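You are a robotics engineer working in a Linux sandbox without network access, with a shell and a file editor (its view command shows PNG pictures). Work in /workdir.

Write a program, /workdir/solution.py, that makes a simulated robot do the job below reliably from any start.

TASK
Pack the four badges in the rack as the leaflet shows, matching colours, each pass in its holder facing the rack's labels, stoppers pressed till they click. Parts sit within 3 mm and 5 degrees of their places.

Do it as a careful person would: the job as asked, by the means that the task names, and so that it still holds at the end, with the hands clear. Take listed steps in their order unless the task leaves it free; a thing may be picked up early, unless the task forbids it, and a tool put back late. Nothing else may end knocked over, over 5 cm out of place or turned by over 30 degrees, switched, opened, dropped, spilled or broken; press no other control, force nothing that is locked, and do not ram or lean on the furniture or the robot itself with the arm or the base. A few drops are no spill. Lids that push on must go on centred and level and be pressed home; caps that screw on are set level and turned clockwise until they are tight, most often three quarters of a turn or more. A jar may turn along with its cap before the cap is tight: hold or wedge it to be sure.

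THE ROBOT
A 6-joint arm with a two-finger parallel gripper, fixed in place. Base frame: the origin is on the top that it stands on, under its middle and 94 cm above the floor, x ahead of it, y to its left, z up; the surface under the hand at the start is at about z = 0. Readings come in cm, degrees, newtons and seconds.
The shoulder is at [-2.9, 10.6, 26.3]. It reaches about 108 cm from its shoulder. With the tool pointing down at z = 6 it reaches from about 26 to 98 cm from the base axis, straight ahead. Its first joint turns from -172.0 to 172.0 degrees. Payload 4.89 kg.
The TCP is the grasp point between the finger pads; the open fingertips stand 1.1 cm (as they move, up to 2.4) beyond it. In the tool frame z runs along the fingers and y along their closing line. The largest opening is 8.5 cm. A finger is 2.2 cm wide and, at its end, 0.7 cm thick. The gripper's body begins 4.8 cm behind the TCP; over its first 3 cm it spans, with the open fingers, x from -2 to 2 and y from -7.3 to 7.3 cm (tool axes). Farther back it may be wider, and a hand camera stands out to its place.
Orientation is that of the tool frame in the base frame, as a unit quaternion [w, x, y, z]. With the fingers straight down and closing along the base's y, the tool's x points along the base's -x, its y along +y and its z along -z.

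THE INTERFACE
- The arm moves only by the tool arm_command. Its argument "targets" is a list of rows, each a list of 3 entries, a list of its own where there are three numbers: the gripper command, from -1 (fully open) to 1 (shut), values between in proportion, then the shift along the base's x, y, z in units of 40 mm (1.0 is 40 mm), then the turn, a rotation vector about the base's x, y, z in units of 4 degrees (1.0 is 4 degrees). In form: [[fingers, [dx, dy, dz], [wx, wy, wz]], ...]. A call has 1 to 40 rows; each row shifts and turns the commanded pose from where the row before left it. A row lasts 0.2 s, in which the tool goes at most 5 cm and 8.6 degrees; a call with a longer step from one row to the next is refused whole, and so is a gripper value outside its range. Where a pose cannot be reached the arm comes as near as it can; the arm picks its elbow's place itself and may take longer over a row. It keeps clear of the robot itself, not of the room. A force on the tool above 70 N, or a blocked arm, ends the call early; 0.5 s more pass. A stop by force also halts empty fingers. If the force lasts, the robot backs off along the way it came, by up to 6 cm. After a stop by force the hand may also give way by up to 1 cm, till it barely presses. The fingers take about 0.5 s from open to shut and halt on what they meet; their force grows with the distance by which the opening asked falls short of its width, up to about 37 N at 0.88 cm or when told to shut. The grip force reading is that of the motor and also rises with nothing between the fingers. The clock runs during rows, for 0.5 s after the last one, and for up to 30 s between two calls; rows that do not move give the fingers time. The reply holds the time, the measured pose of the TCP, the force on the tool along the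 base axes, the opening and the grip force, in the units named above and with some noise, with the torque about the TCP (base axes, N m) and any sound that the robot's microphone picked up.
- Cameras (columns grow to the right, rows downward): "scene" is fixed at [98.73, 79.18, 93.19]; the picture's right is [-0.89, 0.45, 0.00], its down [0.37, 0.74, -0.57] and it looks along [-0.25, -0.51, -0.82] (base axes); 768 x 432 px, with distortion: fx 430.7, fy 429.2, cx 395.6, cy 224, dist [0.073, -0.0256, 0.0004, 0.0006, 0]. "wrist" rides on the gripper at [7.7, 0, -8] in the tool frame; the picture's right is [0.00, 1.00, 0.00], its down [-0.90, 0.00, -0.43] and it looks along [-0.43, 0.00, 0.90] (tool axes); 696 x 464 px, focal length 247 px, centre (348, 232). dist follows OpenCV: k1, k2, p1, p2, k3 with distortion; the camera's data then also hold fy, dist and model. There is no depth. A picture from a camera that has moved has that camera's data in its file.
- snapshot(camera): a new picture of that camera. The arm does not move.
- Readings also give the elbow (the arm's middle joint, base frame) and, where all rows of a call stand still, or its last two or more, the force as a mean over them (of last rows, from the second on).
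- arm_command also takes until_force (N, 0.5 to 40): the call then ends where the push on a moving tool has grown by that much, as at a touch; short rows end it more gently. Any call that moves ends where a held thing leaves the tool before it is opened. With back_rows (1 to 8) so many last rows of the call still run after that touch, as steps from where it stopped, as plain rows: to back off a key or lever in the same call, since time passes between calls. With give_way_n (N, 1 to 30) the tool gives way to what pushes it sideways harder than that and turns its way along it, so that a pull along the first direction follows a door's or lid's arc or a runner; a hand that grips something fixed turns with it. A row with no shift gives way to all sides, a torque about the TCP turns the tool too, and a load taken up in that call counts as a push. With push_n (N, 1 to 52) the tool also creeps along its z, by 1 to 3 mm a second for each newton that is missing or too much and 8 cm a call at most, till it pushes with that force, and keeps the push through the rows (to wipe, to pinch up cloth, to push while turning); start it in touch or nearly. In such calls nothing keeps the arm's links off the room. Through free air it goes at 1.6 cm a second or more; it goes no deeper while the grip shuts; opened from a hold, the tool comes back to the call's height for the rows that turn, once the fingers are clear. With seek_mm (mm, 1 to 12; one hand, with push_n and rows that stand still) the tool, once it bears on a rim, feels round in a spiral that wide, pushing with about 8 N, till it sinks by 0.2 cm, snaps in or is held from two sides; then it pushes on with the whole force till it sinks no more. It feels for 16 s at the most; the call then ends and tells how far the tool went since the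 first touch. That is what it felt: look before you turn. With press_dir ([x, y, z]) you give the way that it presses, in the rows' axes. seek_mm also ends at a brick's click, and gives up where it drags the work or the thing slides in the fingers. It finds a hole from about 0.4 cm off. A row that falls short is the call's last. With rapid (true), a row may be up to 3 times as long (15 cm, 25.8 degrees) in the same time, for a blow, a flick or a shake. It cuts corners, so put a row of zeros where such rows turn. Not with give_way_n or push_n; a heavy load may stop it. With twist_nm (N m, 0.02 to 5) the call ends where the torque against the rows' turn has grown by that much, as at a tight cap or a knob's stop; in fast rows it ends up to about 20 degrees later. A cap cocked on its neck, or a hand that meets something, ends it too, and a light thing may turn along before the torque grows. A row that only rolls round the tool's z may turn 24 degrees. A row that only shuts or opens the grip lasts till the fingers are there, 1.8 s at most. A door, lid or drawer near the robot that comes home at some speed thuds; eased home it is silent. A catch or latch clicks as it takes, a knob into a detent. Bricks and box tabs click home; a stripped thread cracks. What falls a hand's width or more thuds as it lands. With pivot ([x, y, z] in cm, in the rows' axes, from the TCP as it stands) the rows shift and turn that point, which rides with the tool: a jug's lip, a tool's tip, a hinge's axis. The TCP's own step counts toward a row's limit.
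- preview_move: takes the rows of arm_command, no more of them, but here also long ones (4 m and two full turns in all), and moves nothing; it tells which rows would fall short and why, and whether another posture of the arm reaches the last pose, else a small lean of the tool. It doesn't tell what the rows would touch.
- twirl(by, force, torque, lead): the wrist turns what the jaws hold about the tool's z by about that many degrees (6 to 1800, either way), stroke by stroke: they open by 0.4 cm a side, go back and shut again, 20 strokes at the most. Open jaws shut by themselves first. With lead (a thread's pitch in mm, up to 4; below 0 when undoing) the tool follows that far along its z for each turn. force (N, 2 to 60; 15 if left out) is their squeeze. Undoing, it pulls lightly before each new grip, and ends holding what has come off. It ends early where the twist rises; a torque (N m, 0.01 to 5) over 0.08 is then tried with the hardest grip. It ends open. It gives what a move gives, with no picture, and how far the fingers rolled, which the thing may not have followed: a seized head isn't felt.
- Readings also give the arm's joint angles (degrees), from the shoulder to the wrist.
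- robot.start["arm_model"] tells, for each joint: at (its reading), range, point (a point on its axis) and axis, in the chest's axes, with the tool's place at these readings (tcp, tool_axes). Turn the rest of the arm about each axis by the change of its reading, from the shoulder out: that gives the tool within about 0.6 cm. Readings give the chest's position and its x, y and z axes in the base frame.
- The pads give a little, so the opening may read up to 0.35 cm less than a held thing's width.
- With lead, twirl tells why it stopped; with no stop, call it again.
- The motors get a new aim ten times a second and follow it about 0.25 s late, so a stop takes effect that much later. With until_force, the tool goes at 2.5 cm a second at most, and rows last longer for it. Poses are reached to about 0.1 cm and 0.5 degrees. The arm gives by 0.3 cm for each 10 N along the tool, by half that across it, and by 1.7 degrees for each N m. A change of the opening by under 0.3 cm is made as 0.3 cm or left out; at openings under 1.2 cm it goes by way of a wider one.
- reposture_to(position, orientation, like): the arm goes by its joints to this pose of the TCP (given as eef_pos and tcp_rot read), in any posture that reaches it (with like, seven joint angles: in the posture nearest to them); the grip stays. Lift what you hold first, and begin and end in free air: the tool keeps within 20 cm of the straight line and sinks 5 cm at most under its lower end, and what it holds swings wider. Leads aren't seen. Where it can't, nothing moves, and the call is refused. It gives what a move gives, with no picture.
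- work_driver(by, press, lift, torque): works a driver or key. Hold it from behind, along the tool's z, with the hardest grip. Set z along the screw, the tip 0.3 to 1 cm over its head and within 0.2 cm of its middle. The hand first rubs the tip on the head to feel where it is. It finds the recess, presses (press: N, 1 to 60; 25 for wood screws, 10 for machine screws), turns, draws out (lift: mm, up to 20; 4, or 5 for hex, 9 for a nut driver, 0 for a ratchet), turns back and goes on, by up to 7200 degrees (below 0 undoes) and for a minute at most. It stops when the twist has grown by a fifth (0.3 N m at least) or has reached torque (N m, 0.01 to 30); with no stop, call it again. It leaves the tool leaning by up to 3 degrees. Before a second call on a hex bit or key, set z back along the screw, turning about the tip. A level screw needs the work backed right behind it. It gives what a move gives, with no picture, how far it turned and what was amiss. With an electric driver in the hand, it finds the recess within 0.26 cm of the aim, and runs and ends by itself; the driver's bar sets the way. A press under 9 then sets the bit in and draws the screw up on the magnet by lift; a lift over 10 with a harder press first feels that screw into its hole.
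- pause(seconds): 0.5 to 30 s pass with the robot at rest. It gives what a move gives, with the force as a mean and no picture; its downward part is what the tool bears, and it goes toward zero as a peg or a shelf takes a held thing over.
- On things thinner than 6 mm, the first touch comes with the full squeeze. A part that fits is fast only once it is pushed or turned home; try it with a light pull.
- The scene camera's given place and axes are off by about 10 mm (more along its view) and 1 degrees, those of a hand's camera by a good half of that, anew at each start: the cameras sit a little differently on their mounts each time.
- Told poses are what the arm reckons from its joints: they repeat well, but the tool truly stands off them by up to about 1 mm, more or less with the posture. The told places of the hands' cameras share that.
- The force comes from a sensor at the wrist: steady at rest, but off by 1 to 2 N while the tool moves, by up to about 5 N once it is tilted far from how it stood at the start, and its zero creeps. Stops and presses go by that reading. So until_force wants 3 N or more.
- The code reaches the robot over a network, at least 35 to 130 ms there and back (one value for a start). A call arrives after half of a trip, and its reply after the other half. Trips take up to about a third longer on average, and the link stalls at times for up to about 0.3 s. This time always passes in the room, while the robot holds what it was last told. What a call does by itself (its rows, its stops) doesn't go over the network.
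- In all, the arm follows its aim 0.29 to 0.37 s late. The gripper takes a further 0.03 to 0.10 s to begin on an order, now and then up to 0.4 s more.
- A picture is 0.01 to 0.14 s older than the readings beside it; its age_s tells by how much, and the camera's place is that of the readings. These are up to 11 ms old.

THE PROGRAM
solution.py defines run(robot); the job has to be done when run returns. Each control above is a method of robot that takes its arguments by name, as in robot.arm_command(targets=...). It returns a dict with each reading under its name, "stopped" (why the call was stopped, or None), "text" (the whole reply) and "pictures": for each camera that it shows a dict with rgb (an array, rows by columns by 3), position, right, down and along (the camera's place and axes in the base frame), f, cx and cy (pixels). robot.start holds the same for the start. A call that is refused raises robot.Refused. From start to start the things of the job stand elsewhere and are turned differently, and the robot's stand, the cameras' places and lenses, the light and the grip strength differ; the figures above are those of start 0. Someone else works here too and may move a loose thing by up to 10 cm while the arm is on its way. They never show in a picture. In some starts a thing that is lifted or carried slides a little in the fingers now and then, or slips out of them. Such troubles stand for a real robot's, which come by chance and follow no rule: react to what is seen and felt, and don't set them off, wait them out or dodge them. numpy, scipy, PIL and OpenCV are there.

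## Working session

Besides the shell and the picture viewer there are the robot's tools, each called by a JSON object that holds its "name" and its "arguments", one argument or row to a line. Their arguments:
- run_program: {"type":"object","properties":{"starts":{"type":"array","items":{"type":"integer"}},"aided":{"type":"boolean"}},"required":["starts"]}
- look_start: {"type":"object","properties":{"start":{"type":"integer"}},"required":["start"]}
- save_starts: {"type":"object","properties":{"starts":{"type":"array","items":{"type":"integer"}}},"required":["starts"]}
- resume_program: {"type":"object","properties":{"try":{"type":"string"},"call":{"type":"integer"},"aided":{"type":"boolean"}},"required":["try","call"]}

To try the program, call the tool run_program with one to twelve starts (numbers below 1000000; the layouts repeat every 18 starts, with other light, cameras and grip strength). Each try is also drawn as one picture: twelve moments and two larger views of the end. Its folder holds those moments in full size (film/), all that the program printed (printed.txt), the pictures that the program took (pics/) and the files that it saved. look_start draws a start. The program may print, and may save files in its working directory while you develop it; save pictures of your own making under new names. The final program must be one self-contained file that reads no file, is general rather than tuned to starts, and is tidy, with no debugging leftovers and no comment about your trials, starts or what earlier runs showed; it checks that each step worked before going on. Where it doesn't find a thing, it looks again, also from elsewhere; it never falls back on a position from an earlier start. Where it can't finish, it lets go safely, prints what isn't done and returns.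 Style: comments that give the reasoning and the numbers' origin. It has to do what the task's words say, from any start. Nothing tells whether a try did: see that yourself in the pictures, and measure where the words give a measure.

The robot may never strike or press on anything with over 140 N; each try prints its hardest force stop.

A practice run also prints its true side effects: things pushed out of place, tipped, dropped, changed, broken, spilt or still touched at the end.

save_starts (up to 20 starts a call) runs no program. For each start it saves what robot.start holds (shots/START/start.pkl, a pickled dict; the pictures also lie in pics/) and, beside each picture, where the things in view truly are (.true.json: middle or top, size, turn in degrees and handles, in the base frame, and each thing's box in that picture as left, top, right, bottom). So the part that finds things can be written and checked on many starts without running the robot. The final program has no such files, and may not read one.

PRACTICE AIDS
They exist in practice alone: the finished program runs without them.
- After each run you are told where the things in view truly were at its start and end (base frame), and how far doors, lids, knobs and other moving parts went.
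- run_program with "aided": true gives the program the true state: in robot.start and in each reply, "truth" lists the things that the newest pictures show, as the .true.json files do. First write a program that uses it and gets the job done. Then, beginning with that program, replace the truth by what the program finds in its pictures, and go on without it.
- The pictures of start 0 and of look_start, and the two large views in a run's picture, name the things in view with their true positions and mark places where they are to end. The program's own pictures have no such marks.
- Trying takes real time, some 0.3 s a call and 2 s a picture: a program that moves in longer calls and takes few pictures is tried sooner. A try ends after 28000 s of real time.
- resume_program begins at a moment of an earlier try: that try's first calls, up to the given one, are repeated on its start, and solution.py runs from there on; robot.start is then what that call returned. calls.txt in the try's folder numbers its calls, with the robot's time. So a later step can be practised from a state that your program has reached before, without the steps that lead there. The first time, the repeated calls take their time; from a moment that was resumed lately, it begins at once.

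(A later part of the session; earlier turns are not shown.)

{"name": "run_program", "arguments": {
  "starts": [68,75,66,79],
  "aided": true
}}

```text
start 68: the program ran to its end; ended at 870 s after 381 calls; force stops 0; side effects: none; picture: runs/037_start68/film.png
truly, at the start (base frame, cm): clear badge sleeve middle [93.0, 7.1, 6.8], turned 134.0 degrees; orange lanyard bundle middle [28.3, 48.5, 6.2], turned 98.0 degrees; visitor pass middle [49.6, 38.0, 5.3], turned 120.0 degrees; clear badge sleeve middle [85.6, 14.7, 6.8], turned 134.0 degrees; black lanyard bundle middle [36.6, 49.6, 6.2], turned 98.0 degrees; staff pass middle [44.5, 34.9, 5.3], turned 120.0 degrees; clear badge sleeve middle [87.5, 1.8, 6.8], turned 134.0 degrees; blue lanyard bundle middle [26.9, 58.0, 6.2], turned 98.0 degrees; contractor pass middle [53.5, 31.4, 5.3], turned 120.0 degrees; clear badge sleeve middle [80.1, 9.4, 6.8], turned 134.0 degrees; green lanyard bundle middle [35.2, 59.2, 6.2], turned 98.0 degrees; press pass middle [48.5, 28.5, 5.3], turned 120.0 degrees; sleeve stopper middle [102.3, 19.9, 0.9], turned 169.0 degrees; sleeve stopper middle [71.5, 18.6, 0.9], turned 174.0 degrees; sleeve stopper middle [65.0, 26.4, 0.9], turned 132.0 degrees; sleeve stopper middle [74.2, 0.1, 0.9], turned -38.0 degrees
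truly, at the end (base frame, cm): clear badge sleeve middle [56.2, 50.0, 7.0], turned 135.0 degrees; orange lanyard bundle middle [78.4, 27.8, 6.7], turned 135.0 degrees; clear badge sleeve middle [70.9, 35.2, 7.0], turned 135.0 degrees; black lanyard bundle middle [71.0, 35.2, 6.7], turned 135.0 degrees; clear badge sleeve middle [63.6, 42.6, 7.0], turned 135.0 degrees; blue lanyard bundle middle [63.6, 42.6, 6.7], turned 134.0 degrees; clear badge sleeve middle [78.3, 27.9, 7.0], turned 135.0 degrees; green lanyard bundle middle [56.3, 50.0, 6.7], turned 135.0 degrees; sleeve stopper middle [56.2, 50.0, 13.1], turned -45.0 degrees; sleeve stopper middle [70.9, 35.2, 13.1], turned 135.0 degrees; sleeve stopper middle [78.3, 27.9, 13.1], turned 135.0 degrees; sleeve stopper middle [63.6, 42.6, 13.1], turned -45.0 degrees; badge packing rack middle [67.2, 39.0, 2.0], turned 135.0 degrees; pass stand middle [49.1, 33.2, 1.6], turned 120.0 degrees
All four badges are packed.

start 75: the program ran to its end; ended at 1220 s after 565 calls; force stops 0; side effects: none; picture: runs/037_start75/film.png
truly, at the start (base frame, cm): clear badge sleeve middle [68.7, -61.6, 6.8], turned 106.0 degrees; orange lanyard bundle middle [64.1, 8.4, 6.2], turned 91.0 degrees; visitor pass middle [65.6, -2.4, 5.3], turned 87.0 degrees; clear badge sleeve middle [65.8, -51.4, 6.8], turned 106.0 degrees; black lanyard bundle middle [72.5, 8.6, 6.2], turned 91.0 degrees; staff pass middle [59.6, -2.1, 5.3], turned 87.0 degrees; clear badge sleeve middle [61.4, -63.7, 6.8], turned 106.0 degrees; blue lanyard bundle middle [63.8, 18.0, 6.2], turned 91.0 degrees; contractor pass middle [65.2, -10.0, 5.3], turned 87.0 degrees; clear badge sleeve middle [58.4, -53.5, 6.8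], turned 106.0 degrees; green lanyard bundle middle [72.2, 18.2, 6.2], turned 91.0 degrees; press pass middle [59.5, -9.7, 5.3], turned 87.0 degrees; sleeve stopper middle [64.0, -33.9, 0.9], turned 0.0 degrees; sleeve stopper middle [50.5, -12.5, 0.9], turned -29.0 degrees; sleeve stopper middle [52.1, -21.5, 0.9], turned -59.0 degrees; sleeve stopper middle [83.4, -66.8, 0.9], turned -179.0 degrees
truly, at the end (base frame, cm): clear badge sleeve middle [75.1, -4.5, 7.0], turned 90.0 degrees; orange lanyard bundle middle [75.1, -35.7, 6.7], turned 90.0 degrees; visitor pass middle [75.1, -35.7, 6.2], turned 90.0 degrees; clear badge sleeve middle [75.1, -25.3, 7.0], turned 90.0 degrees; black lanyard bundle middle [75.2, -25.3, 6.7], turned 90.0 degrees; staff pass middle [75.2, -25.3, 6.2], turned 90.0 degrees; clear badge sleeve middle [75.1, -14.8, 7.0], turned 90.0 degrees; blue lanyard bundle middle [75.1, -14.8, 6.7], turned 90.0 degrees; contractor pass middle [75.1, -14.8, 6.2], turned 90.0 degrees; clear badge sleeve middle [75.1, -35.6, 7.0], turned 90.0 degrees; green lanyard bundle middle [75.2, -4.4, 6.7], turned 90.0 degrees; press pass middle [75.2, -4.4, 6.2], turned 90.0 degrees; sleeve stopper middle [75.1, -35.6, 13.1], turned 90.0 degrees; sleeve stopper middle [75.1, -14.8, 13.1], turned -90.0 degrees; sleeve stopper middle [75.1, -25.3, 13.1], turned -90.0 degrees; sleeve stopper middle [65.0, -35.0, 0.9], turned -118.0 degrees
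Setback: a stopper was not found
Setback: the grip read 0.0 cm
Setback: a stopper was not found
Setback: a stopper was not found
Setback: a stopper was not found
Stopped: too many tries at one part
Not done: badge 4 of 4 lacks its stopper

start 66: the program ran to its end; ended at 840 s after 365 calls; force stops 0; side effects: none; picture: runs/037_start66/film.png
truly, at the start (base frame, cm): clear badge sleeve middle [46.9, -1.6, 6.8], turned 83.0 degrees; orange lanyard bundle middle [41.0, 73.3, 6.2], turned 118.0 degrees; visitor pass middle [26.5, 61.5, 5.3], turned 99.0 degrees; clear badge sleeve middle [48.2, 8.9, 6.8], turned 83.0 degrees; black lanyard bundle middle [48.4, 77.3, 6.2], turned 118.0 degrees; staff pass middle [20.6, 60.6, 5.3], turned 99.0 degrees; clear badge sleeve middle [39.4, -0.7, 6.8], turned 83.0 degrees; blue lanyard bundle middle [36.4, 81.7, 6.2], turned 118.0 degrees; contractor pass middle [27.7, 54.0, 5.3], turned 99.0 degrees; clear badge sleeve middle [40.6, 9.8, 6.8], turned 83.0 degrees; green lanyard bundle middle [43.8, 85.7, 6.2], turned 118.0 degrees; press pass middle [22.0, 53.1, 5.3], turned 99.0 degrees; sleeve stopper middle [28.1, 41.1, 0.9], turned 153.0 degrees; sleeve stopper middle [28.5, 32.4, 0.9], turned -18.0 degrees; sleeve stopper middle [22.2, 12.4, 0.9], turned 31.0 degrees; sleeve stopper middle [12.1, 43.8, 0.9], turned 40.0 degrees
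truly, at the end (base frame, cm): clear badge sleeve middle [40.1, 39.8, 7.0], turned 90.0 degrees; orange lanyard bundle middle [40.0, 29.4, 6.7], turned 90.0 degrees; visitor pass middle [40.1, 29.3, 6.2], turned 90.0 degrees; clear badge sleeve middle [40.1, 29.4, 7.0], turned 90.0 degrees; black lanyard bundle middle [40.0, 39.7, 6.7], turned 90.0 degrees; clear badge sleeve middle [40.1, 60.7, 7.0], turned 90.0 degrees; blue lanyard bundle middle [40.1, 50.2, 6.7], turned 90.0 degrees; contractor pass middle [40.1, 50.2, 6.2], turned 90.0 degrees; clear badge sleeve middle [40.1, 50.2, 7.0], turned 90.0 degrees; green lanyard bundle middle [40.1, 60.6, 6.7], turned 90.0 degrees; sleeve stopper middle [40.1, 50.2, 13.1], turned 90.0 degrees; sleeve stopper middle [40.1, 60.7, 13.1], turned -90.0 degrees; sleeve stopper middle [40.1, 29.4, 13.1], turned 90.0 degrees; sleeve stopper middle [40.1, 39.8, 13.1], turned 90.0 degrees; badge packing rack middle [40.1, 45.0, 2.0], turned 90.0 degrees; pass stand middle [24.3, 57.3, 1.6], turned 99.0 degrees
All four badges are packed.

start 79: the program ran to its end; ended at 1439 s after 570 calls; force stops 0; side effects: none; picture: runs/037_start79/film.png
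truly, at the start (base frame, cm): clear badge sleeve middle [100.0, 10.1, 6.8], turned 121.0 degrees; orange lanyard bundle middle [52.5, 66.6, 6.2], turned 130.0 degrees; visitor pass middle [47.6, 46.7, 5.3], turned 149.0 degrees; clear badge sleeve middle [94.5, 19.2, 6.8], turned 121.0 degrees; black lanyard bundle middle [58.9, 71.9, 6.2], turned 130.0 degrees; staff pass middle [44.6, 41.6, 5.3], turned 149.0 degrees; clear badge sleeve middle [93.5, 6.2, 6.8], turned 121.0 degrees; blue lanyard bundle middle [46.3, 74.0, 6.2], turned 130.0 degrees; contractor pass middle [54.2, 42.8, 5.3], turned 149.0 degrees; clear badge sleeve middle [88.0, 15.3, 6.8], turned 121.0 degrees; green lanyard bundle middle [52.8, 79.3, 6.2], turned 130.0 degrees; press pass middle [51.2, 37.9, 5.3], turned 149.0 degrees; sleeve stopper middle [67.7, 22.2, 0.9], turned 81.0 degrees; sleeve stopper middle [63.7, 31.2, 0.9], turned -84.0 degrees; sleeve stopper middle [78.9, 22.5, 0.9], turned -120.0 degrees; sleeve stopper middle [98.4, 42.3, 0.9], turned 50.0 degrees
truly, at the end (base frame, cm): clear badge sleeve middle [62.4, 57.9, 7.2], turned 135.0 degrees; orange lanyard bundle middle [85.3, 35.0, 6.7], turned 135.0 degrees; visitor pass middle [47.7, 46.7, 5.3], turned 149.0 degrees; clear badge sleeve middle [70.7, 49.7, 7.0], turned 135.0 degrees; black lanyard bundle middle [78.1, 42.5, 6.7], turned 135.0 degrees; staff pass middle [78.1, 42.5, 6.2], turned 135.0 degrees; clear badge sleeve middle [78.0, 42.4, 7.0], turned 135.0 degrees; blue lanyard bundle middle [70.7, 49.9, 6.7], turned 135.0 degrees; contractor pass middle [54.2, 42.8, 5.3], turned 149.0 degrees; clear badge sleeve middle [85.4, 35.1, 7.0], turned 135.0 degrees; green lanyard bundle middle [69.4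, 69.7, 0.6], turned -88.0 degrees; press pass middle [51.1, 37.6, 5.3], turned 149.0 degrees; sleeve stopper middle [67.7, 22.2, 0.9], turned 81.0 degrees; sleeve stopper middle [63.7, 31.2, 0.9], turned -84.0 degrees; sleeve stopper middle [78.9, 22.5, 0.9], turned -120.0 degrees; sleeve stopper middle [98.4, 42.3, 0.9], turned 50.0 degrees
Stopped: the part would not go in
Not done: badge 1 of 4 lacks its pass, stopper
Not done: badge 2 of 4 lacks its stopper
Not done: badge 3 of 4 lacks its pass, stopper
Not done: badge 4 of 4 lacks its pass, stopper
```

```bash
cd /workdir; cat dev/lg.py; grep -v "cmd\|lag\|foot\|^look\|pressed" runs/037_start75/log.txt | grep -n "stopper\|setback\|leaflet\|roomiest" | tail -70 | cut -c1-220
```

```text
import sys,re,glob
# compact log: one line per part
d=glob.glob(f'/workdir/runs/{sys.argv[1]}*')
for dd in sorted(d):
  print('#',dd.split('/')[-1]); out=''
  for l in open(dd+'/log.txt'):
    l=l.strip().replace(', ',',').replace('-0.0,','0,').replace('0.0,','0,').replace(',0.0]',',0]').replace(',-0.0]',',0]')
    l=re.sub(r'(?<![0-9])0\.','.',l)
    m=re.match(r'TRUE (to take|gripped|carried|placed\w*( True| False)?|\S+) .* off (\S+) yaw (\S+) tilt (\S+)',l)
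    if l.startswith('=='): out+='\n'+l[3:].replace('pocket ','p').replace('lean ','L').replace('take ','')
    elif m and m[1][0] in 'tgcp': out+=f' {m[1][0]}{"!" if m[2]==" True" else ""}{m[3]}{(float(m[4])+90)%180-90:.1f}'+(f'T{m[5]}' if m[5] not in '01' else '')
    elif l.startswith(('check','stopper check')): out+=' S'+l.split()[-1][:3]
    elif l.startswith('foot'): out+='.'
    elif l.startswith(('TROUBLE','hues','studied','labels','low cal','!')): out+='\n'+l
  print(out)
424:  stopper? [106.22, 41.69, 3.45] 0.49 0.45 [0.06, 0.03, -0.98]
425:  stopper? [81.12, 40.85, 0.11] 0.48 0.46 [0.06, -0.16, -0.61]
426:  stopper? [87.07, 40.85, -0.21] 0.45 0.48 [0.08, -0.17, -0.59]
427:  stopper? [75.8, 40.62, 0.1] 0.41 0.5 [0.05, -0.11, -0.63]
428:  stopper? [94.56, 40.86, 3.46] 0.39 0.46 [0.08, -0.2, -0.55]
429:  stopper? [97.69, 40.84, -0.22] 0.39 0.45 [0.09, -0.19, -0.57]
430:  stopper? [100.78, 41.29, -0.58] 0.37 0.41 [0.07, -0.1, -0.73]
431:! setback a stopper was not found
433:  stopper? [65.01, -35.02, 62.23] 0.85 0.94 [-0.03, 0.09, -0.17]
434:  stopper? [43.24, -28.98, 90.04] 0.53 0.48 None
435:  stopper? [63.52, 8.28, 91.89] 0.53 0.48 [0.35, -0.9, -1.47]
436:  stopper? [63.27, 17.8, 91.35] 0.53 0.72 [0.3, -0.65, -1.22]
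437:  stopper? [135.09, 22.44, 5.95] 0.53 0.53 [0.01, 0.05, -0.69]
438:  stopper? [65.02, -34.95, 62.15] 0.75 0.88 [-0.02, 0.08, -0.27]
439:  stopper? [56.4, -10.43, 88.45] 0.53 0.5 [0.02, -0.01, -0.5]
440:  stopper? [55.68, -53.11, 98.45] 0.51 0.4 [0.08, -0.14, -0.94]
441:  stopper? [60.77, -65.23, 91.33] 0.45 0.54 [0.3, -0.48, -1.29]
442:  stopper? [58.67, -61.75, 85.25] 0.42 0.53 [0.22, -0.25, -1.15]
443:  stopper? [60.6, -62.83, 106.71] 0.39 0.58 None
444:  stopper? [57.59, -57.63, 96.07] 0.37 0.43 [0.27, -0.43, -1.27]
445:  stopper? [62.83, 8.31, 90.81] 0.61 0.75 [0.26, -0.41, -1.22]
446:  stopper? [58.62, -2.58, 90.62] 0.54 0.42 [0.24, -0.43, -1.21]
447:  stopper? [58.58, -9.46, 89.33] 0.48 0.45 [0.24, -0.46, -1.27]
448:  stopper? [70.5, -2.9, 89.47] 0.48 0.43 [0.04, -0.0, -0.82]
449:  stopper? [70.86, 8.49, 89.93] 0.46 0.71 [0.3, -0.55, -1.2]
450:  stopper? [71.2, 18.08, 91.57] 0.44 0.63 [0.29, -0.56, -1.26]
451:  stopper? [42.84, 1.9, 85.95] 0.43 0.5 [-0.0, 0.03, 0.09]
452:  stopper? [68.31, 8.52, 87.59] 0.42 0.51 [0.21, -0.38, -0.35]
453:  stopper? [58.06, -66.77, 107.16] 0.69 0.51 [0.02, 0.0, -0.49]
454:  stopper? [73.85, -80.78, -0.17] 0.53 0.45 [-0.03, 0.05, -0.19]
455:  stopper? [60.58, -80.75, -0.76] 0.52 0.69 [-0.03, 0.05, -0.16]
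456:  stopper? [59.74, -65.08, 107.41] 0.51 0.71 None
457:  stopper? [76.34, -80.78, 0.3] 0.5 0.64 [-0.02, 0.07, -0.19]
458:  stopper? [38.67, -85.89, 3.95] 0.46 0.58 [-0.08, 0.13, -0.11]
459:  stopper? [37.17, -80.72, 2.01] 0.46 0.5 [-0.07, 0.14, -0.27]
460:  stopper? [58.35, -80.75, -0.56] 0.43 0.66 [-0.05, 0.04, -0.14]
461:  stopper? [67.11, -80.45, -0.06] 0.43 0.48 [-0.02, 0.03, -0.12]
462:  stopper? [63.27, -80.44, 0.18] 0.42 0.43 [-0.03, 0.03, -0.15]
463:  stopper? [71.68, -80.77, -0.35] 0.41 0.64 [-0.02, 0.05, -0.18]
464:  stopper? [40.96, -85.78, 5.72] 0.41 0.51 [-0.09, 0.12, -0.1]
465:  stopper? [34.98, -80.77, 0.95] 0.4 0.61 [-0.07, 0.15, -0.26]
466:  stopper? [39.46, -82.78, 174.62] 0.39 0.5 [-0.09, 0.19, -0.42]
467:  stopper? [46.44, -80.82, -0.04] 0.39 0.6 [-0.07, 0.13, -0.26]
468:  stopper? [36.57, -86.26, 5.18] 0.36 0.47 [-0.09, 0.13, -0.11]
469:  stopper? [64.65, 40.84, 0.07] 0.51 0.48 [0.07, -0.16, -0.52]
470:  stopper? [62.62, 16.95, 95.18] 0.5 0.43 [0.25, -0.37, -1.11]
471:  stopper? [69.81, 40.83, -0.16] 0.5 0.51 [0.08, -0.23, -0.46]
472:  stopper? [61.2, 40.58, 0.01] 0.5 0.56 [0.07, -0.16, -0.52]
473:  stopper? [58.66, 40.58, -0.05] 0.46 0.44 [0.07, -0.15, -0.55]
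474:  stopper? [75.48, 40.73, 2.22] 0.46 0.51 [0.11, -0.19, -0.58]
475:  stopper? [47.92, 40.81, 4.16] 0.45 0.43 [0.06, -0.13, -0.55]
476:  stopper? [72.19, 40.82, -0.24] 0.44 0.43 [0.08, -0.22, -0.46]
477:  stopper? [56.67, 40.58, -0.03] 0.42 0.69 [0.07, -0.14, -0.57]
478:  stopper? [54.07, 40.81, -0.03] 0.42 0.52 [0.06, -0.13, -0.55]
479:  stopper? [78.16, 40.81, 0.3] 0.39 0.4 [0.09, -0.13, -0.7]
480:  stopper? [67.19, -50.15, 105.37] 0.47 0.66 [0.28, -0.37, -0.64]
481:  stopper? [70.42, -60.66, 101.98] 0.34 0.41 [0.28, -0.48, -0.65]
482:  stopper? [73.37, 8.55, 91.33] 0.45 0.68 [0.26, -0.39, -0.58]
483:  stopper? [63.96, 8.3, 88.87] 0.44 0.56 None
484:  stopper? [66.34, -2.96, 87.26] 0.39 0.73 [0.26, -0.45, -0.77]
485:  stopper? [83.83, 40.85, -0.03] 0.6 0.59 [0.07, -0.17, -0.59]
486:  stopper? [106.22, 41.69, 4.32] 0.49 0.46 [0.06, 0.03, -0.98]
487:  stopper? [87.06, 40.85, -0.19] 0.46 0.52 [0.07, -0.18, -0.59]
488:  stopper? [92.42, 40.84, -0.17] 0.44 0.52 [0.08, -0.21, -0.52]
489:  stopper? [94.37, 40.85, 3.65] 0.4 0.47 [0.08, -0.19, -0.54]
490:  stopper? [75.8, 40.63, -0.01] 0.4 0.48 [0.05, -0.11, -0.64]
491:  stopper? [97.69, 40.84, -0.05] 0.39 0.44 [0.09, -0.19, -0.58]
492:  stopper? [104.89, 47.99, 55.12] 0.38 0.49 [0.07, -0.1, -0.86]
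493:  stopper? [100.78, 41.34, -0.1] 0.38 0.45 [0.08, -0.09, -0.76]
494:! setback a stopper was not found
```

```bash
cd /workdir; grep -v "cmd\|lag\|foot\|^look\|pressed" runs/037_start79/log.txt | grep -n "^!\|==\|placed\|TROUBLE" | cut -c1-240 | tail -70
```

```text
22:== take sleeve (5.3, 3.8) (None, 0) pocket 0 lean 0.0
28:TRUE placed False clear badge sleeve off [-0.06, -0.06, 0.0] yaw 180.0 tilt 0 [1.2, 12.8]
29:== take sleeve (-5.3, 3.8) (None, 0) pocket 1 lean 0.0
35:TRUE placed False clear badge sleeve off [-0.09, -0.01, 0.0] yaw -180.0 tilt 0 [1.2, 12.8]
36:== take sleeve (5.3, -3.8) (None, 0) pocket 2 lean 15.0
42:TRUE placed False clear badge sleeve off [-0.1, 0.07, 0.0] yaw 179.9 tilt 0 [1.2, 12.8]
43:== slide sleeve [0.78, 1.84, 15.0] (-5.3, 3.8) lean 0.0
45:! slid [-0.02, -0.08, -0.3] None
46:== take sleeve (-5.3, -3.8) (None, 0) pocket 3 lean 20.0
52:! studied rack [0.0, 0.02, 0.0] 0.82 2
53:! hand 294.2 27.0 [-0.86, 0.03, -0.75] tilt 5 [13.7, 26.0] w 2.08  
54:! gauge 1.15
55:! insert the sleeve did not come down on its pocket's floor
56:! studied rack [-0.0, -0.01, -0.01] 0.82 2
59:! studied rack [-0.0, 0.0, -0.01] 0.82 2
60:! hand 437.7 28.0 [-1.19, 0.0, -1.21] tilt 8 [14.3, 26.9] w 2.08  
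61:! gauge 0.6
62:! insert the sleeve did not come down on its pocket's floor
63:! studied rack [0.01, -0.0, 0.02] 0.81 2
66:! studied rack [0.0, -0.0, -0.03] 0.83 2
67:TRUE placed False clear badge sleeve off [2.23, 0.07, 0.6] yaw 179.9 tilt 62 [1.2, 14.0]
68:== slide sleeve [-1.26, -1.43, -14.72] (-5.3, 3.8) lean 0.0
70:! slid [0.01, -0.05, 0.29] None
78:== take bundle (-4.8, 4.2) ('orange', 180) pocket 0 lean 0.0
84:TRUE placed False orange lanyard bundle off [0.05, -0.1, 0.0] yaw -0.1 tilt 0 [1.5, 11.9]
85:== take bundle (4.8, 4.2) ('blue', 180) pocket 2 lean 0.0
91:TRUE placed False blue lanyard bundle off [0.02, 0.11, 0.0] yaw -0.1 tilt 0 [1.5, 11.9]
92:== take bundle (-4.8, -4.2) ('black', 180) pocket 1 lean 10.0
98:TRUE placed False black lanyard bundle off [0.07, 0.09, 0.0] yaw -0.2 tilt 0 [1.5, 11.9]
99:== take bundle (4.8, -4.2) ('green', 180) pocket 3 lean 25.0
105:! studied rack [-0.03, -0.02, -0.08] 0.75 2
106:! gauge -0.22
107:! hand 787.6 25.0 [0.03, 0.14, -0.41] tilt 0 [13.5, 24.0] w 0.16  
108:! insert the part would not go in
109:! studied rack [0.01, 0.01, 0.0] 0.75 2
112:! studied rack [-0.01, -0.02, -0.02] 0.75 2
113:! gauge 0.39
114:! insert the part would not go in
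115:! hand 947.9 34.0 [-0.12, 0.17, -0.76] tilt 21 [21.3, 33.7] w 0.16  
116:! hand 953.7 34.0 [-0.47, 0.24, -1.0] tilt 17 [21.0, 33.1] w 0.16  
117:! studied rack [-0.02, 0.01, 0.03] 0.74 2
118:! hand 962.4 28.0 [-0.55, 0.61, -1.51] tilt 9 [14.5, 25.9] w 0.12  
121:! studied rack [0.03, 0.0, 0.02] 0.72 2
122:! gauge -0.37
123:! hand 1006.1 18.0 [10.41, 0.14, -5.15] tilt 0 [1.5, 11.9] w 0.0 stopped in row 15: the held thing left the tool; the commanded pose is now the measured one 
124:TRUE placed False blue lanyard bundle off [10.41, 0.14, 0.0] yaw -0.1 tilt 0 [1.5, 11.9]
132:== take pass (3.8, 3.0) ('black', 180) pocket 1 lean 0.0
138:! hand 1064.1 20.0 [0.03, 0.05, -0.25] tilt 0 [10.5, 19.1] w 0.08  
139:TRUE placed False staff pass off [0.08, 0.13, 0.02] yaw -0.1 tilt 0 [1.9, 10.5]
140:== take pass (-3.8, 3.0) ('green', 180) pocket 3 lean 0.0
146:! gauge -0.4
147:! insert the part would not go in
148:! hand 1214.4 34.0 [0.01, -0.01, -0.41] tilt 0 [24.6, 33.1] w 0.08  
149:! studied rack [0.06, -0.03, 0.01] 0.76 2
152:! gauge -0.18
153:! hand 1313.5 24.0 [0.04, -0.04, -0.64] tilt 0 [14.2, 22.7] w 0.08  
154:! insert the part would not go in
155:! studied rack [0.03, -0.02, 0.05] 0.75 2
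158:! hand 1341.3 24.0 [0.07, -0.06, -0.83] tilt 1 [13.8, 22.5] w 0.08  
159:! gauge 0.27
160:! insert the part would not go in
161:! setback the part would not go in
162:! truth [('clear badge ', [62.4, 57.9, 7.2], 68), ('green lanyar', [69.4, 69.7, 0.6], 90)]
163:TROUBLE the part would not go in
164:! truth [('clear badge ', [62.4, 57.9, 7.2], 68), ('green lanyar', [69.4, 69.7, 0.6], 90)]
```

```bash
cd /workdir; grep -n "== take sleeve (-5.3, -3.8)" runs/037_start79/log.txt; awk '/== take sleeve \(-5.3, -3.8\)/{f=1} /== slide sleeve \[-1.26/{f=0} f' runs/037_start79/log.txt | grep -v "lag" | cut -c1-200
```

```text
222:== take sleeve (-5.3, -3.8) (None, 0) pocket 3 lean 20.0
== take sleeve (-5.3, -3.8) (None, 0) pocket 3 lean 20.0
  cmd 2  247.9 [92.27, 5.16, 8.1] F [0.1, -0.6, -0.8] [0.09, 0.03, -0.01] w 4.48 0.0  
  cmd 10  250.7 [97.89, 12.21, 18.26] F [0.5, 0.2, 0.8] [0.01, 0.15, 0.0] w 4.48 0.1  
look 28 hover [97.92, 12.27, 18.28]
check [0.06, -0.07, 0.02] 0.91 0.84
TRUE to take clear badge sleeve off [-0.13, 0.04, 0.0] yaw -179.9 tilt 0 [1.0, 12.6]
  cmd 2  253.8 [97.93, 12.28, 17.77] F [-0.1, -0.1, 0.3] [0.04, 0.02, 0.06] w 4.48 0.0  
  cmd 19 {'until_force': 5} 258.4 [97.95, 12.25, 12.67] F [-0.1, -0.7, 1.2] [0.16, 0.07, 0.05] w 4.48 0.0  
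  cmd 2  259.8 [97.95, 12.26, 12.67] F [-0.4, 0.1, 1.3] [0.03, 0.01, 0.04] w 2.12 31.7  
look 29 gripped sleeve [97.93, 12.27, 12.66]
TRUE gripped clear badge sleeve off [-0.13, -0.0, -0.0] yaw 179.3 tilt 0 [1.0, 12.6]
  cmd 11  262.9 [97.93, 12.22, 26.24] F [-0.2, -0.2, 0.7] [0.09, 0.06, 0.03] w 2.12 31.2  
  cmd 20  267.8 [62.62, 57.78, 26.6] F [0.7, 0.0, 1.4] [0.07, 0.18, 0.02] w 2.12 31.7  
look 30 over pocket [62.63, 57.81, 26.62]
check [0.02, 0.05, -0.05] 0.72 0.0
TRUE carried clear badge sleeve off [-0.16, 0.03, -0.03] yaw 179.6 tilt 0 [14.9, 26.6]
  cmd 14  274.0 [72.17, 45.8, 34.09] F [-0.4, -0.5, -0.7] [0.07, -0.02, 0.01] w 2.08 32.0  
look 31 study rack [72.23, 45.8, 34.08]
  cmd 27  280.5 [76.35, 46.55, 34.07] F [-0.4, -0.2, 0.0] [0.01, -0.03, 0.01] w 2.08 32.1  
look 32 study rack [76.37, 46.58, 34.03]
! studied rack [0.0, 0.02, 0.0] 0.82 2
  cmd 37  294.2 [62.65, 57.77, 26.52] F [0.4, -0.9, 0.6] [0.16, 0.11, 0.04] w 2.08 32.1  
! hand 294.2 27.0 [-0.86, 0.03, -0.75] tilt 5 [13.7, 26.0] w 2.08  
  cmd 19 {'until_force': 6} 298.8 [62.66, 57.76, 17.69] F [0.6, -0.3, 0.2] [0.07, 0.13, 0.04] w 2.08 31.4  
   foot (0, 0, 6.0) [0.03, -0.03, 6.02]
  cmd 22 {'until_force': 4} 302.2 [62.61, 57.72, 16.14] F [0.5, 0.7, 1.6] [-0.11, 0.09, 0.0] w 2.08 31.7 stopped in row 14: touch 
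   foot (0, 0, 3.0) [0.02, 0.03, 4.47]
  cmd 2  303.4 [62.66, 57.67, 17.28] F [-0.1, 0.5, 0.2] [-0.04, 0.03, 0.02] w 2.08 32.2  
  cmd 3 {'until_force': 6} 304.8 [62.09, 57.08, 17.7] F [0.2, 0.5, 0.4] [-0.04, 0.11, 0.0] w 2.08 31.7  
   foot (0, 0.9, 6.0) [-0.04, 0.85, 6.03]
  cmd 18 {'until_force': 4} 307.3 [62.08, 57.11, 16.82] F [-0.3, 0.6, 1.2] [-0.05, 0.02, 0.02] w 2.08 31.5 stopped in row 10: touch 
   foot (0, 0.9, 3.6) [0.01, 0.85, 5.15]
! gauge 1.15
  cmd 2  308.6 [62.03, 57.14, 17.79] F [-1.0, 0.4, -0.2] [-0.05, -0.1, 0.04] w 2.08 31.7  
  cmd 4 {'until_force': 6} 310.2 [62.66, 57.74, 18.77] F [-1.0, -0.6, -0.2] [0.1, -0.09, 0.09] w 2.08 32.1  
   foot (0, 0, 6.0) [-0.0, 0.02, 5.95]
  cmd 21 {'until_force': 4} 314.9 [62.67, 57.75, 16.12] F [-0.5, 0.4, 1.8] [0.01, -0.04, 0.06] w 2.08 31.7 stopped in row 21: touch 
   foot (0, 0, 3.0) [-0.03, 0.02, 3.3]
  cmd 6 {'until_force': 15} 316.9 [62.65, 57.81, 16.07] F [-3.5, 1.1, 10.9] [-0.2, -0.05, 0.0] w 2.08 31.7  
   foot (0, 0, 2.7) [-0.06, -0.02, 3.26]
  cmd 2  318.1 [62.64, 57.71, 16.73] F [0.2, 0.2, 0.1] [0.0, 0.08, 0.03] w 2.08 31.9  
  cmd 5 {'until_force': 6} 319.9 [62.49, 57.99, 18.66] F [-1.0, 0.2, -0.1] [0.0, -0.07, 0.05] w 2.08 31.3  
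   foot (0.3, 0, 6.0) [0.3, -0.04, 5.84]
  cmd 21 {'until_force': 4} 324.7 [62.48, 57.92, 16.1] F [-0.2, -0.1, 2.3] [0.04, 0.03, 0.05] w 2.08 32.0 stopped in row 21: touch 
   foot (0.3, 0, 3.0) [0.22, 0.03, 3.28]
  cmd 5 {'until_force': 15} 326.5 [62.43, 58.0, 16.04] F [-2.5, 0.3, 10.2] [-0.26, -0.06, -0.03] w 2.08 31.5  
   foot (0.3, 0, 2.7) [0.21, -0.0, 3.23]
  cmd 2  327.6 [62.45, 57.91, 16.71] F [-0.2, 0.5, -0.2] [-0.05, 0.0, 0.03] w 2.08 32.1  
  cmd 6 {'until_force': 6} 329.6 [62.92, 57.55, 18.7] F [-0.5, -0.6, -0.1] [0.08, -0.02, 0.07] w 2.08 31.9  
   foot (-0.3, 0, 6.0) [-0.31, -0.03, 5.88]
  cmd 21 {'until_force': 4} 334.1 [62.89, 57.5, 16.14] F [0.0, 0.3, 1.9] [0.01, 0.08, 0.02] w 2.08 32.0 stopped in row 19: touch 
   foot (-0.3, 0, 3.0) [-0.37, 0.04, 3.32]
  cmd 6 {'until_force': 15} 336.1 [62.91, 57.62, 16.08] F [-3.9, 0.8, 11.7] [-0.41, 0.03, -0.1] w 2.08 31.1  
   foot (-0.3, 0, 2.7) [-0.37, -0.01, 3.27]
  cmd 2  337.2 [62.87, 57.5, 16.71] F [-0.4, 0.1, 0.6] [0.03, 0.01, 0.04] w 2.08 31.7  
  cmd 6 {'until_force': 6} 339.2 [62.52, 57.56, 18.69] F [-0.6, 0.5, -0.7] [-0.06, -0.06, 0.03] w 2.08 32.1  
   foot (0, 0.2, 6.0) [-0.03, 0.26, 5.87]
  cmd 21 {'until_force': 4} 343.4 [62.55, 57.58, 16.55] F [0.7, 0.4, 0.6] [0.15, 0.03, 0.03] w 2.08 31.9 stopped in row 18: touch 
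   foot (0, 0.2, 3.0) [-0.04, 0.17, 3.73]
  cmd 8 {'until_force': 15} 345.8 [62.52, 57.67, 16.07] F [-0.9, 2.1, 9.9] [-0.14, -0.05, 0.01] w 2.08 32.0  
   foot (0, 0.2, 2.7) [-0.06, 0.1, 3.26]
  cmd 2  347.0 [62.53, 57.58, 16.74] F [-0.2, -0.5, 0.0] [0.07, 0.04, 0.06] w 2.08 31.8  
  cmd 6 {'until_force': 6} 348.9 [62.81, 57.89, 18.71] F [-0.3, 0.1, -0.6] [-0.01, -0.02, 0.05] w 2.08 31.7  
   foot (0, -0.2, 6.0) [-0.0, -0.19, 5.89]
  cmd 21 {'until_force': 4} 352.8 [62.82, 57.84, 16.64] F [-0.5, 0.4, 1.6] [-0.02, 0.15, 0.03] w 2.08 31.3 stopped in row 16: touch 
   foot (0, -0.2, 3.0) [-0.05, -0.14, 3.82]
  cmd 9 {'until_force': 15} 355.2 [62.84, 57.84, 16.47] F [-1.0, -0.4, 0.1] [0.0, 0.03, 0.05] w 2.12 32.2 stopped in row 9: touch 
   foot (0, -0.2, 2.7) [0.04, -0.13, 3.65]
  cmd 2  356.4 [62.86, 57.84, 17.7] F [0.8, 0.0, -0.3] [0.01, 0.12, 0.01] w 2.12 32.2  
  cmd 4 {'until_force': 6} 357.9 [62.27, 58.2, 18.8] F [0.1, -0.2, -0.2] [0.07, 0.05, 0.05] w 2.08 31.3  
   foot (0.6, 0, 6.0) [0.68, 0.0, 5.98]
  cmd 21 {'until_force': 4} 362.9 [62.25, 58.17, 16.1] F [-0.2, -0.5, 1.9] [0.1, 0.02, 0.07] w 2.08 31.9 stopped in row 21: touch 
   foot (0.6, 0, 3.0) [0.67, 0.04, 3.28]
  cmd 5 {'until_force': 15} 364.6 [62.24, 58.26, 16.03] F [-2.0, -0.4, 9.6] [-0.12, -0.03, -0.01] w 2.08 31.5  
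   foot (0.6, 0, 2.7) [0.62, -0.01, 3.22]
  cmd 2  365.8 [62.26, 58.13, 16.71] F [-0.3, 1.5, 0.3] [-0.17, 0.01, -0.02] w 2.08 31.7  
  cmd 6 {'until_force': 6} 367.8 [63.1, 57.3, 18.7] F [0.3, 1.1, -0.7] [-0.16, 0.07, -0.02] w 2.08 31.8  
   foot (-0.6, 0, 6.0) [-0.55, 0.05, 5.88]
  cmd 21 {'until_force': 4} 372.2 [63.09, 57.31, 16.2] F [0.2, 0.0, 1.3] [0.05, 0.05, 0.04] w 2.08 31.5 stopped in row 19: touch 
   foot (-0.6, 0, 3.0) [-0.54, 0.05, 3.38]
  cmd 6 {'until_force': 15} 374.2 [63.06, 57.41, 16.14] F [-3.3, -0.2, 12.2] [-0.08, -0.01, 0.01] w 2.08 31.7  
   foot (-0.6, 0, 2.7) [-0.56, 0.01, 3.33]
  cmd 2  375.4 [63.08, 57.3, 16.72] F [-0.1, -0.2, -0.4] [0.03, 0.02, 0.05] w 2.08 31.9  
  cmd 7 {'until_force': 6} 377.6 [61.98, 58.44, 18.65] F [0.8, 0.0, 0.4] [0.05, 0.17, 0.0] w 2.08 31.9  
   foot (1.0, 0, 6.0) [1.01, -0.0, 5.83]
  cmd 21 {'until_force': 4} 382.4 [62.01, 58.45, 15.91] F [-0.6, 0.5, 1.7] [0.01, 0.04, 0.04] w 2.08 31.6 stopped in row 21: touch 
   foot (1.0, 0, 3.0) [1.0, -0.03, 3.09]
  cmd 15 {'until_force': 12} 384.1 [61.96, 58.5, 15.84] F [-1.1, 2.1, 2.3] [0.08, -0.02, 0.07] w 2.08 31.8 stopped in row 6: touch 
   foot (0.5, 0, 0.4) [1.05, -0.07, 3.02]
! insert the sleeve did not come down on its pocket's floor
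  cmd 13  387.5 [62.02, 58.34, 27.76] F [-0.3, -0.1, -0.4] [0.03, -0.03, 0.04] w 2.08 32.7  
  cmd 14  391.2 [72.28, 45.82, 34.04] F [-1.0, -0.2, -0.9] [0.04, -0.11, 0.02] w 2.08 31.6  
look 33 study rack [72.29, 45.8, 34.01]
  cmd 27  397.7 [76.41, 46.54, 34.05] F [-0.4, -0.7, -0.8] [0.08, -0.03, 0.0] w 2.08 31.4  
look 34 study rack [76.38, 46.57, 34.02]
! studied rack [-0.0, -0.01, -0.01] 0.82 2
  cmd 37  411.4 [62.64, 57.73, 27.66] F [-0.8, -0.5, 0.6] [0.13, -0.07, 0.09] w 2.08 32.1  
look 35 over pocket [62.63, 57.77, 27.68]
check [0.02, 0.04, -0.12] 0.69 0.0
TRUE carried clear badge sleeve off [-0.83, 0.01, 0.36] yaw 180.0 tilt 6 [14.8, 27.2]
  cmd 14  417.7 [72.22, 45.83, 34.04] F [-0.7, 0.8, -0.7] [-0.11, -0.07, 0.01] w 2.08 31.8  
look 36 study rack [72.23, 45.83, 34.03]
  cmd 26  424.0 [76.4, 46.55, 34.06] F [-0.5, -0.4, 0.0] [0.04, -0.04, 0.0] w 2.08 31.8  
look 37 study rack [76.39, 46.54, 34.04]
! studied rack [-0.0, 0.0, -0.01] 0.82 2
  cmd 37  437.7 [62.61, 57.71, 27.68] F [0.1, -0.3, 0.3] [0.06, 0.06, 0.03] w 2.08 31.8  
! hand 437.7 28.0 [-1.19, 0.0, -1.21] tilt 8 [14.3, 26.9] w 2.08  
  cmd 19 {'until_force': 6} 442.3 [62.63, 57.71, 18.85] F [-0.1, 0.2, 0.6] [0.02, 0.04, 0.05] w 2.08 32.1  
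   foot (0, 0, 6.0) [0.02, 0.07, 6.03]
  cmd 22 {'until_force': 4} 446.7 [62.65, 57.74, 16.48] F [0.0, 0.7, 2.1] [-0.05, 0.09, 0.02] w 2.08 32.1 stopped in row 19: touch 
   foot (0, 0, 3.0) [0.01, -0.0, 3.66]
  cmd 8 {'until_force': 15} 449.0 [62.63, 57.84, 16.43] F [-0.1, 1.1, 2.0] [-0.01, 0.06, 0.02] w 2.08 32.2 stopped in row 8: touch 
   foot (0, 0, 2.7) [-0.0, -0.02, 3.62]
  cmd 2  450.1 [62.6, 57.83, 17.52] F [0.1, -0.3, -0.3] [0.06, 0.04, 0.02] w 2.08 32.0  
  cmd 5 {'until_force': 6} 451.9 [61.96, 57.17, 18.81] F [0.0, 0.5, -0.6] [-0.07, 0.02, 0.02] w 2.08 31.9  
   foot (0, 0.9, 6.0) [-0.04, 0.94, 6.0]
  cmd 17 {'until_force': 4} 455.0 [62.02, 57.2, 17.41] F [-0.4, -0.8, 0.9] [0.12, -0.03, 0.08] w 2.08 32.3 stopped in row 12: touch 
   foot (0, 0.9, 3.6) [-0.06, 0.88, 4.6]
! gauge 0.6
  cmd 2  456.2 [61.96, 57.16, 18.39] F [0.3, 0.0, -0.1] [0.03, 0.09, 0.02] w 2.08 32.1  
  cmd 4 {'until_force': 6} 457.8 [62.61, 57.78, 19.38] F [-0.5, -0.4, 0.5] [0.1, -0.02, 0.05] w 2.08 31.8  
   foot (0, 0, 6.0) [0.09, 0.0, 5.96]
  cmd 21 {'until_force': 4} 462.8 [62.67, 57.8, 16.47] F [-0.8, 0.0, 2.1] [0.01, 0.01, 0.05] w 2.08 31.9  
   foot (0, 0, 3.0) [0.07, -0.04, 3.05]
  cmd 15 {'until_force': 12} 464.6 [62.63, 57.85, 16.43] F [-1.0, 0.1, 2.2] [0.1, -0.04, 0.08] w 2.08 31.6 stopped in row 6: touch 
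   foot (0.0, 0, 0.4) [0.04, -0.06, 3.01]
! insert the sleeve did not come down on its pocket's floor
  cmd 13  467.9 [62.67, 57.75, 28.24] F [-0.5, 0.1, 0.3] [0.01, 0.0, 0.03] w 2.08 31.8  
  cmd 14  471.6 [72.15, 45.76, 34.03] F [-0.4, 0.5, 0.0] [-0.07, -0.06, 0.03] w 2.08 32.0  
look 38 study rack [72.18, 45.75, 34.01]
  cmd 26  477.9 [76.38, 46.5, 34.05] F [-0.7, -0.6, -0.3] [0.08, -0.08, 0.0] w 2.08 31.7  
look 39 study rack [76.38, 46.51, 34.06]
! studied rack [0.01, -0.0, 0.02] 0.81 2
  cmd 37  491.5 [62.69, 57.76, 28.33] F [0.0, 0.5, 0.8] [0.0, 0.07, 0.02] w 2.08 31.9  
look 40 over pocket [62.72, 57.8, 28.32]
check [0.0, 0.05, -0.03] 0.71 0.07000000029802322
TRUE carried clear badge sleeve off [-1.22, 0.03, 0.48] yaw 179.9 tilt 8 [14.9, 27.6]
  cmd 14  497.7 [72.18, 45.75, 34.03] F [-1.0, 0.7, -0.2] [-0.12, -0.13, 0.01] w 2.08 31.5  
look 41 study rack [72.21, 45.77, 34.02]
  cmd 26  504.0 [76.37, 46.5, 34.09] F [-0.6, -0.5, 0.1] [0.08, -0.07, 0.0] w 2.08 31.7  
look 42 study rack [76.35, 46.51, 34.05]
! studied rack [0.0, -0.0, -0.03] 0.83 2
  cmd 37  517.5 [62.64, 57.76, 28.3] F [0.5, -0.1, 0.3] [0.05, 0.11, 0.02] w 2.08 32.0  
  cmd 19 {'until_force': 6} 522.1 [62.69, 57.79, 19.37] F [0.7, 0.1, 1.3] [0.06, 0.17, 0.02] w 2.08 32.0  
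   foot (0, 0, 6.0) [0.02, -0.05, 5.95]
  cmd 21 {'until_force': 4} 527.0 [62.67, 57.73, 16.47] F [0.0, 0.2, 2.6] [0.0, 0.12, 0.02] w 2.08 31.9  
   foot (0, 0, 3.0) [-0.02, -0.01, 3.05]
  cmd 15 {'until_force': 12} 528.9 [62.61, 57.83, 16.41] F [-0.4, 0.7, 2.4] [0.08, 0.04, 0.04] w 2.08 31.5 stopped in row 6: touch 
   foot (0.0, 0, 0.4) [-0.02, -0.06, 3.0]
  cmd 2  530.2 [62.67, 57.7, 16.37] F [0.1, 0.4, 0.7] [0.0, 0.05, 0.01] w 4.48 0.2  
  cmd 4  531.8 [62.67, 57.73, 21.97] F [0.3, 0.1, 0.5] [0.01, 0.09, 0.01] w 4.48 0.0  
  cmd 2  533.2 [62.67, 57.74, 21.96] F [0.2, 0.1, 0.6] [0.02, 0.07, 0.02] w 1.2 0.1  
  cmd 30 {'until_force': 12} 540.0 [62.64, 57.68, 14.8] F [1.2, 0.0, 1.0] [0.07, 0.23, -0.02] w 1.2 0.0  
   pressed 12.14 None
  cmd 5  541.7 [62.65, 57.68, 21.96] F [-0.7, 0.6, 0.2] [-0.07, -0.06, 0.01] w 1.2 0.0  
look 43 placed sleeve [62.67, 57.73, 21.97]
TRUE placed False clear badge sleeve off [2.23, 0.07, 0.6] yaw 179.9 tilt 62 [1.2, 14.0]
```

```bash
cd /workdir; grep -v "cmd\|lag\|foot\|^look\|pressed\|stopper? " runs/037_start75/log.txt | awk '/== take stopper/{f=1} f' | cut -c1-200 | head -80; grep "stopper? \[6[45]\.[0-9]*, -3[345]" runs/037_start75/log.txt
```

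```text
== take stopper [64.06, -33.95, -0.24] pocket 0 lean 0.0
stopper check [-0.04, 0.0, 0.13] 0.95
TRUE to take sleeve stopper off [-0.02, 0.05, 0.05] yaw -179.9 tilt 0 [0.0, 1.7]
TRUE gripped sleeve stopper off [-0.02, 0.03, 0.05] yaw 179.9 tilt 0 [0.0, 1.7]
check [-0.01, 0.05, 0.02] 0.79 0.7
TRUE carried sleeve stopper off [-0.03, -0.01, -0.0] yaw 179.3 tilt 0 [24.7, 26.4]
TRUE placed True sleeve stopper off [-0.01, 0.03, 0.05] yaw 179.9 tilt 0 [12.2, 13.9]
== take stopper [52.12, -21.5, 120.79] pocket 1 lean 0.0
stopper check [0.03, 0.05, -0.08] 0.93
TRUE to take sleeve stopper off [-0.02, -0.04, 0.05] yaw 0.3 tilt 0 [0.0, 1.7]
TRUE gripped sleeve stopper off [-0.02, -0.03, 0.05] yaw 0.2 tilt 0 [0.0, 1.7]
check [0.02, -0.0, -0.13] 0.62 0.53
TRUE carried sleeve stopper off [-0.01, -0.0, -0.04] yaw -0.2 tilt 0 [24.8, 26.5]
! hand 727.8 15.0 [-0.06, -0.05, 0.27] tilt 1 [12.2, 13.9] w 2.08 stopped in row 18: the force on the tool changed by as much as was asked; the commanded pose now lies on the row's line, as far along 
TRUE placed True sleeve stopper off [-0.09, 0.0, 0.05] yaw 0.1 tilt 0 [12.2, 13.9]
== take stopper [50.56, -12.53, 150.89] pocket 2 lean 0.0
stopper check [0.04, 0.0, 0.13] 0.91
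TRUE to take sleeve stopper off [0.03, -0.0, 0.05] yaw -0.0 tilt 0 [0.0, 1.7]
TRUE gripped sleeve stopper off [0.03, -0.0, 0.05] yaw -0.3 tilt 0 [0.0, 1.7]
check [0.03, -0.02, 0.24] 0.78 0.69
TRUE carried sleeve stopper off [0.0, -0.06, -0.06] yaw -0.2 tilt 0 [24.8, 26.5]
TRUE placed True sleeve stopper off [0.04, -0.03, 0.05] yaw -0.2 tilt 0 [12.2, 13.9]
roomiest 0 0
roomiest 12 -0.12
== drag stopper [83.51, -66.69, 0.71] lean 40.0
stopper check [-0.09, -0.17, -0.07] 0.65
TRUE to take sleeve stopper off [-0.02, 0.06, 0.05] yaw 0.4 tilt 0 [0.0, 1.7]
roomiest 0 0
roomiest 14 -0.1
== drag stopper [83.43, -66.7, 1.03] lean 40.0
stopper check [0.0, -0.16, -0.04] 0.71
TRUE to take sleeve stopper off [-0.03, 0.06, 0.05] yaw 0.0 tilt 0 [0.0, 1.7]
roomiest 0 0
roomiest 30 0.12
== drag stopper [82.94, -66.29, 2.54] lean 40.0
stopper check [-0.17, 0.08, -0.4] 0.75
TRUE to take sleeve stopper off [0.23, -0.09, 0.05] yaw -0.1 tilt 0 [0.0, 1.7]
roomiest 0 0
roomiest 40 0.26
== drag stopper [82.59, -66.05, 2.61] lean 40.0
stopper check [-0.2, 0.09, -0.7] 0.83
TRUE to take sleeve stopper off [0.21, -0.14, 0.05] yaw 0.1 tilt 0 [0.0, 1.7]
roomiest 0 0
roomiest 56 0.46
== drag stopper [82.09, -65.66, 2.85] lean 40.0
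stopper check [-0.17, 0.08, -0.28] 0.74
TRUE to take sleeve stopper off [0.17, -0.11, 0.05] yaw 0.4 tilt 0 [0.0, 1.7]
roomiest 2 -0.05
== fetch stopper [81.75, -65.4, 4.55] to [63.14, -36.08, 94.55] [-3.34, 0.78, -30.0] lean 40.0
stopper check [-0.06, -0.02, -0.16] 0.93
TRUE to take sleeve stopper off [0.11, 0.02, 0.05] yaw -0.4 tilt 0 [0.0, 1.7]
TRUE gripped sleeve stopper off [0.97, -1.94, 0.05] yaw -32.1 tilt 1 [0.0, 1.7]
! setback a stopper was not found
! truth []
roomiest 2 0.01
== fetch stopper [41.26, -85.78, 5.98] to [43.22, -60.15, 5.98] [-0.96, 0.6, -150.0] lean 30.0
stopper check [-1.31, 0.41, -6.1] 0.43
TRUE to take sleeve stopper off [24.98, 50.56, 0.05] yaw 62.1 tilt 0 [0.0, 1.7]
! setback the grip read 0.0 cm
! truth []
! setback a stopper was not found
! truth []
! setback a stopper was not found
! truth []
! setback a stopper was not found
! truth []
TROUBLE too many tries at one part
! truth []
cpu 150.476133825
  stopper? [64.06, -33.95, -0.24] 0.84 0.92 [-0.03, 0.07, 0.11]
  stopper? [64.98, -34.99, 61.95] 0.88 0.88 [-0.03, 0.11, -0.1]
  stopper? [65.01, -34.99, 61.99] 0.85 0.86 [-0.03, 0.08, -0.16]
  stopper? [65.0, -34.97, 62.12] 0.76 0.9 [-0.03, 0.14, -0.19]
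  stopper? [65.21, -34.64, 61.81] 0.82 0.76 [-0.03, 0.13, -0.1]
  stopper? [65.01, -35.0, 62.04] 0.85 0.83 [-0.03, 0.09, -0.19]
  stopper? [65.01, -34.95, 62.28] 0.77 0.87 [-0.02, 0.09, -0.27]
  stopper? [64.99, -35.0, 62.45] 0.63 0.93 [-0.03, 0.12, -0.21]
  stopper? [65.2, -34.61, 62.09] 0.85 0.59 [-0.04, 0.14, -0.11]
  stopper? [65.01, -35.01, 61.78] 0.86 0.84 [-0.03, 0.08, -0.19]
  stopper? [65.01, -34.94, 62.17] 0.76 0.88 [-0.02, 0.09, -0.3]
  stopper? [65.01, -35.02, 62.23] 0.85 0.94 [-0.03, 0.09, -0.17]
  stopper? [65.02, -34.95, 62.15] 0.75 0.88 [-0.02, 0.08, -0.27]
```

```bash
cd /workdir; for d in runs/0[123]*; do [ -f $d/log.txt ] && awk -v d=$d '/^== take/{k=$3" "$NF} /^TRUE carried/{ if (match($0,/off \[[^]]*\]/)) {s=substr($0,RSTART+5,RLENGTH-6); split(s,a,", "); t=$0; sub(/.*tilt /,"",t); split(t,b," "); if (a[1]>0.3||a[1]<-0.3||a[3]>0.25||a[3]<-0.25||b[1]>1) print d,k,s,"tilt",b[1]} }' $d/log.txt; done | sed 's/runs\///' | head -70; echo; for d in runs/0[123]*; do [ -f $d/log.txt ] && grep -c "^TRUE carried" $d/log.txt; done | paste -sd+ | bc
```

```text
020_start12 sleeve 0.0 0.02, 0.0, -0.45 tilt 0
022_start0 pass 0.0 0.06, -0.05, -0.49 tilt 0
026_start7 sleeve 20.0 -0.33, 0.04, 8.74 tilt 1
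026_start7 sleeve 20.0 -0.32, -0.01, 8.8 tilt 1
028_start9 sleeve 0.0 -0.08, -0.01, -0.26 tilt 0
031_start23 sleeve 5.0 0.01, 0.01, -0.36 tilt 0
031_start23 bundle 30.0 0.01, 0.18, -0.46 tilt 0
032_start24 pass 0.0 0.03, 0.01, -0.74 tilt 0
032_start33 bundle 0.0 0.0, 0.2, -0.46 tilt 0
032_start33 bundle 0.0 0.03, 0.2, -0.67 tilt 0
032_start33 pass 0.0 0.09, 0.04, -0.73 tilt 0
032_start34 sleeve 0.0 -0.01, -0.05, -0.28 tilt 0
032_start34 bundle 0.0 -0.04, 0.2, -0.6 tilt 1
033_start47 sleeve 0.0 0.1, 0.04, -0.54 tilt 0
033_start50 sleeve 0.0 -0.0, 0.04, -0.59 tilt 0
037_start66 sleeve 0.0 0.03, 0.04, -0.57 tilt 0
037_start66 bundle 0.0 -0.04, 0.15, -0.44 tilt 0
037_start79 sleeve 15.0 -0.18, 0.0, -0.43 tilt 0
037_start79 sleeve 20.0 -0.83, 0.01, 0.36 tilt 6
037_start79 sleeve 20.0 -1.22, 0.03, 0.48 tilt 8
037_start79 bundle 25.0 0.1, 0.14, -0.34 tilt 0
037_start79 bundle 25.0 -0.55, 0.61, -1.12 tilt 9
037_start79 pass 0.0 0.09, 0.0, -0.38 tilt 0
037_start79 pass 0.0 0.07, 0.07, -0.55 tilt 0
bash: bc: command not found
```

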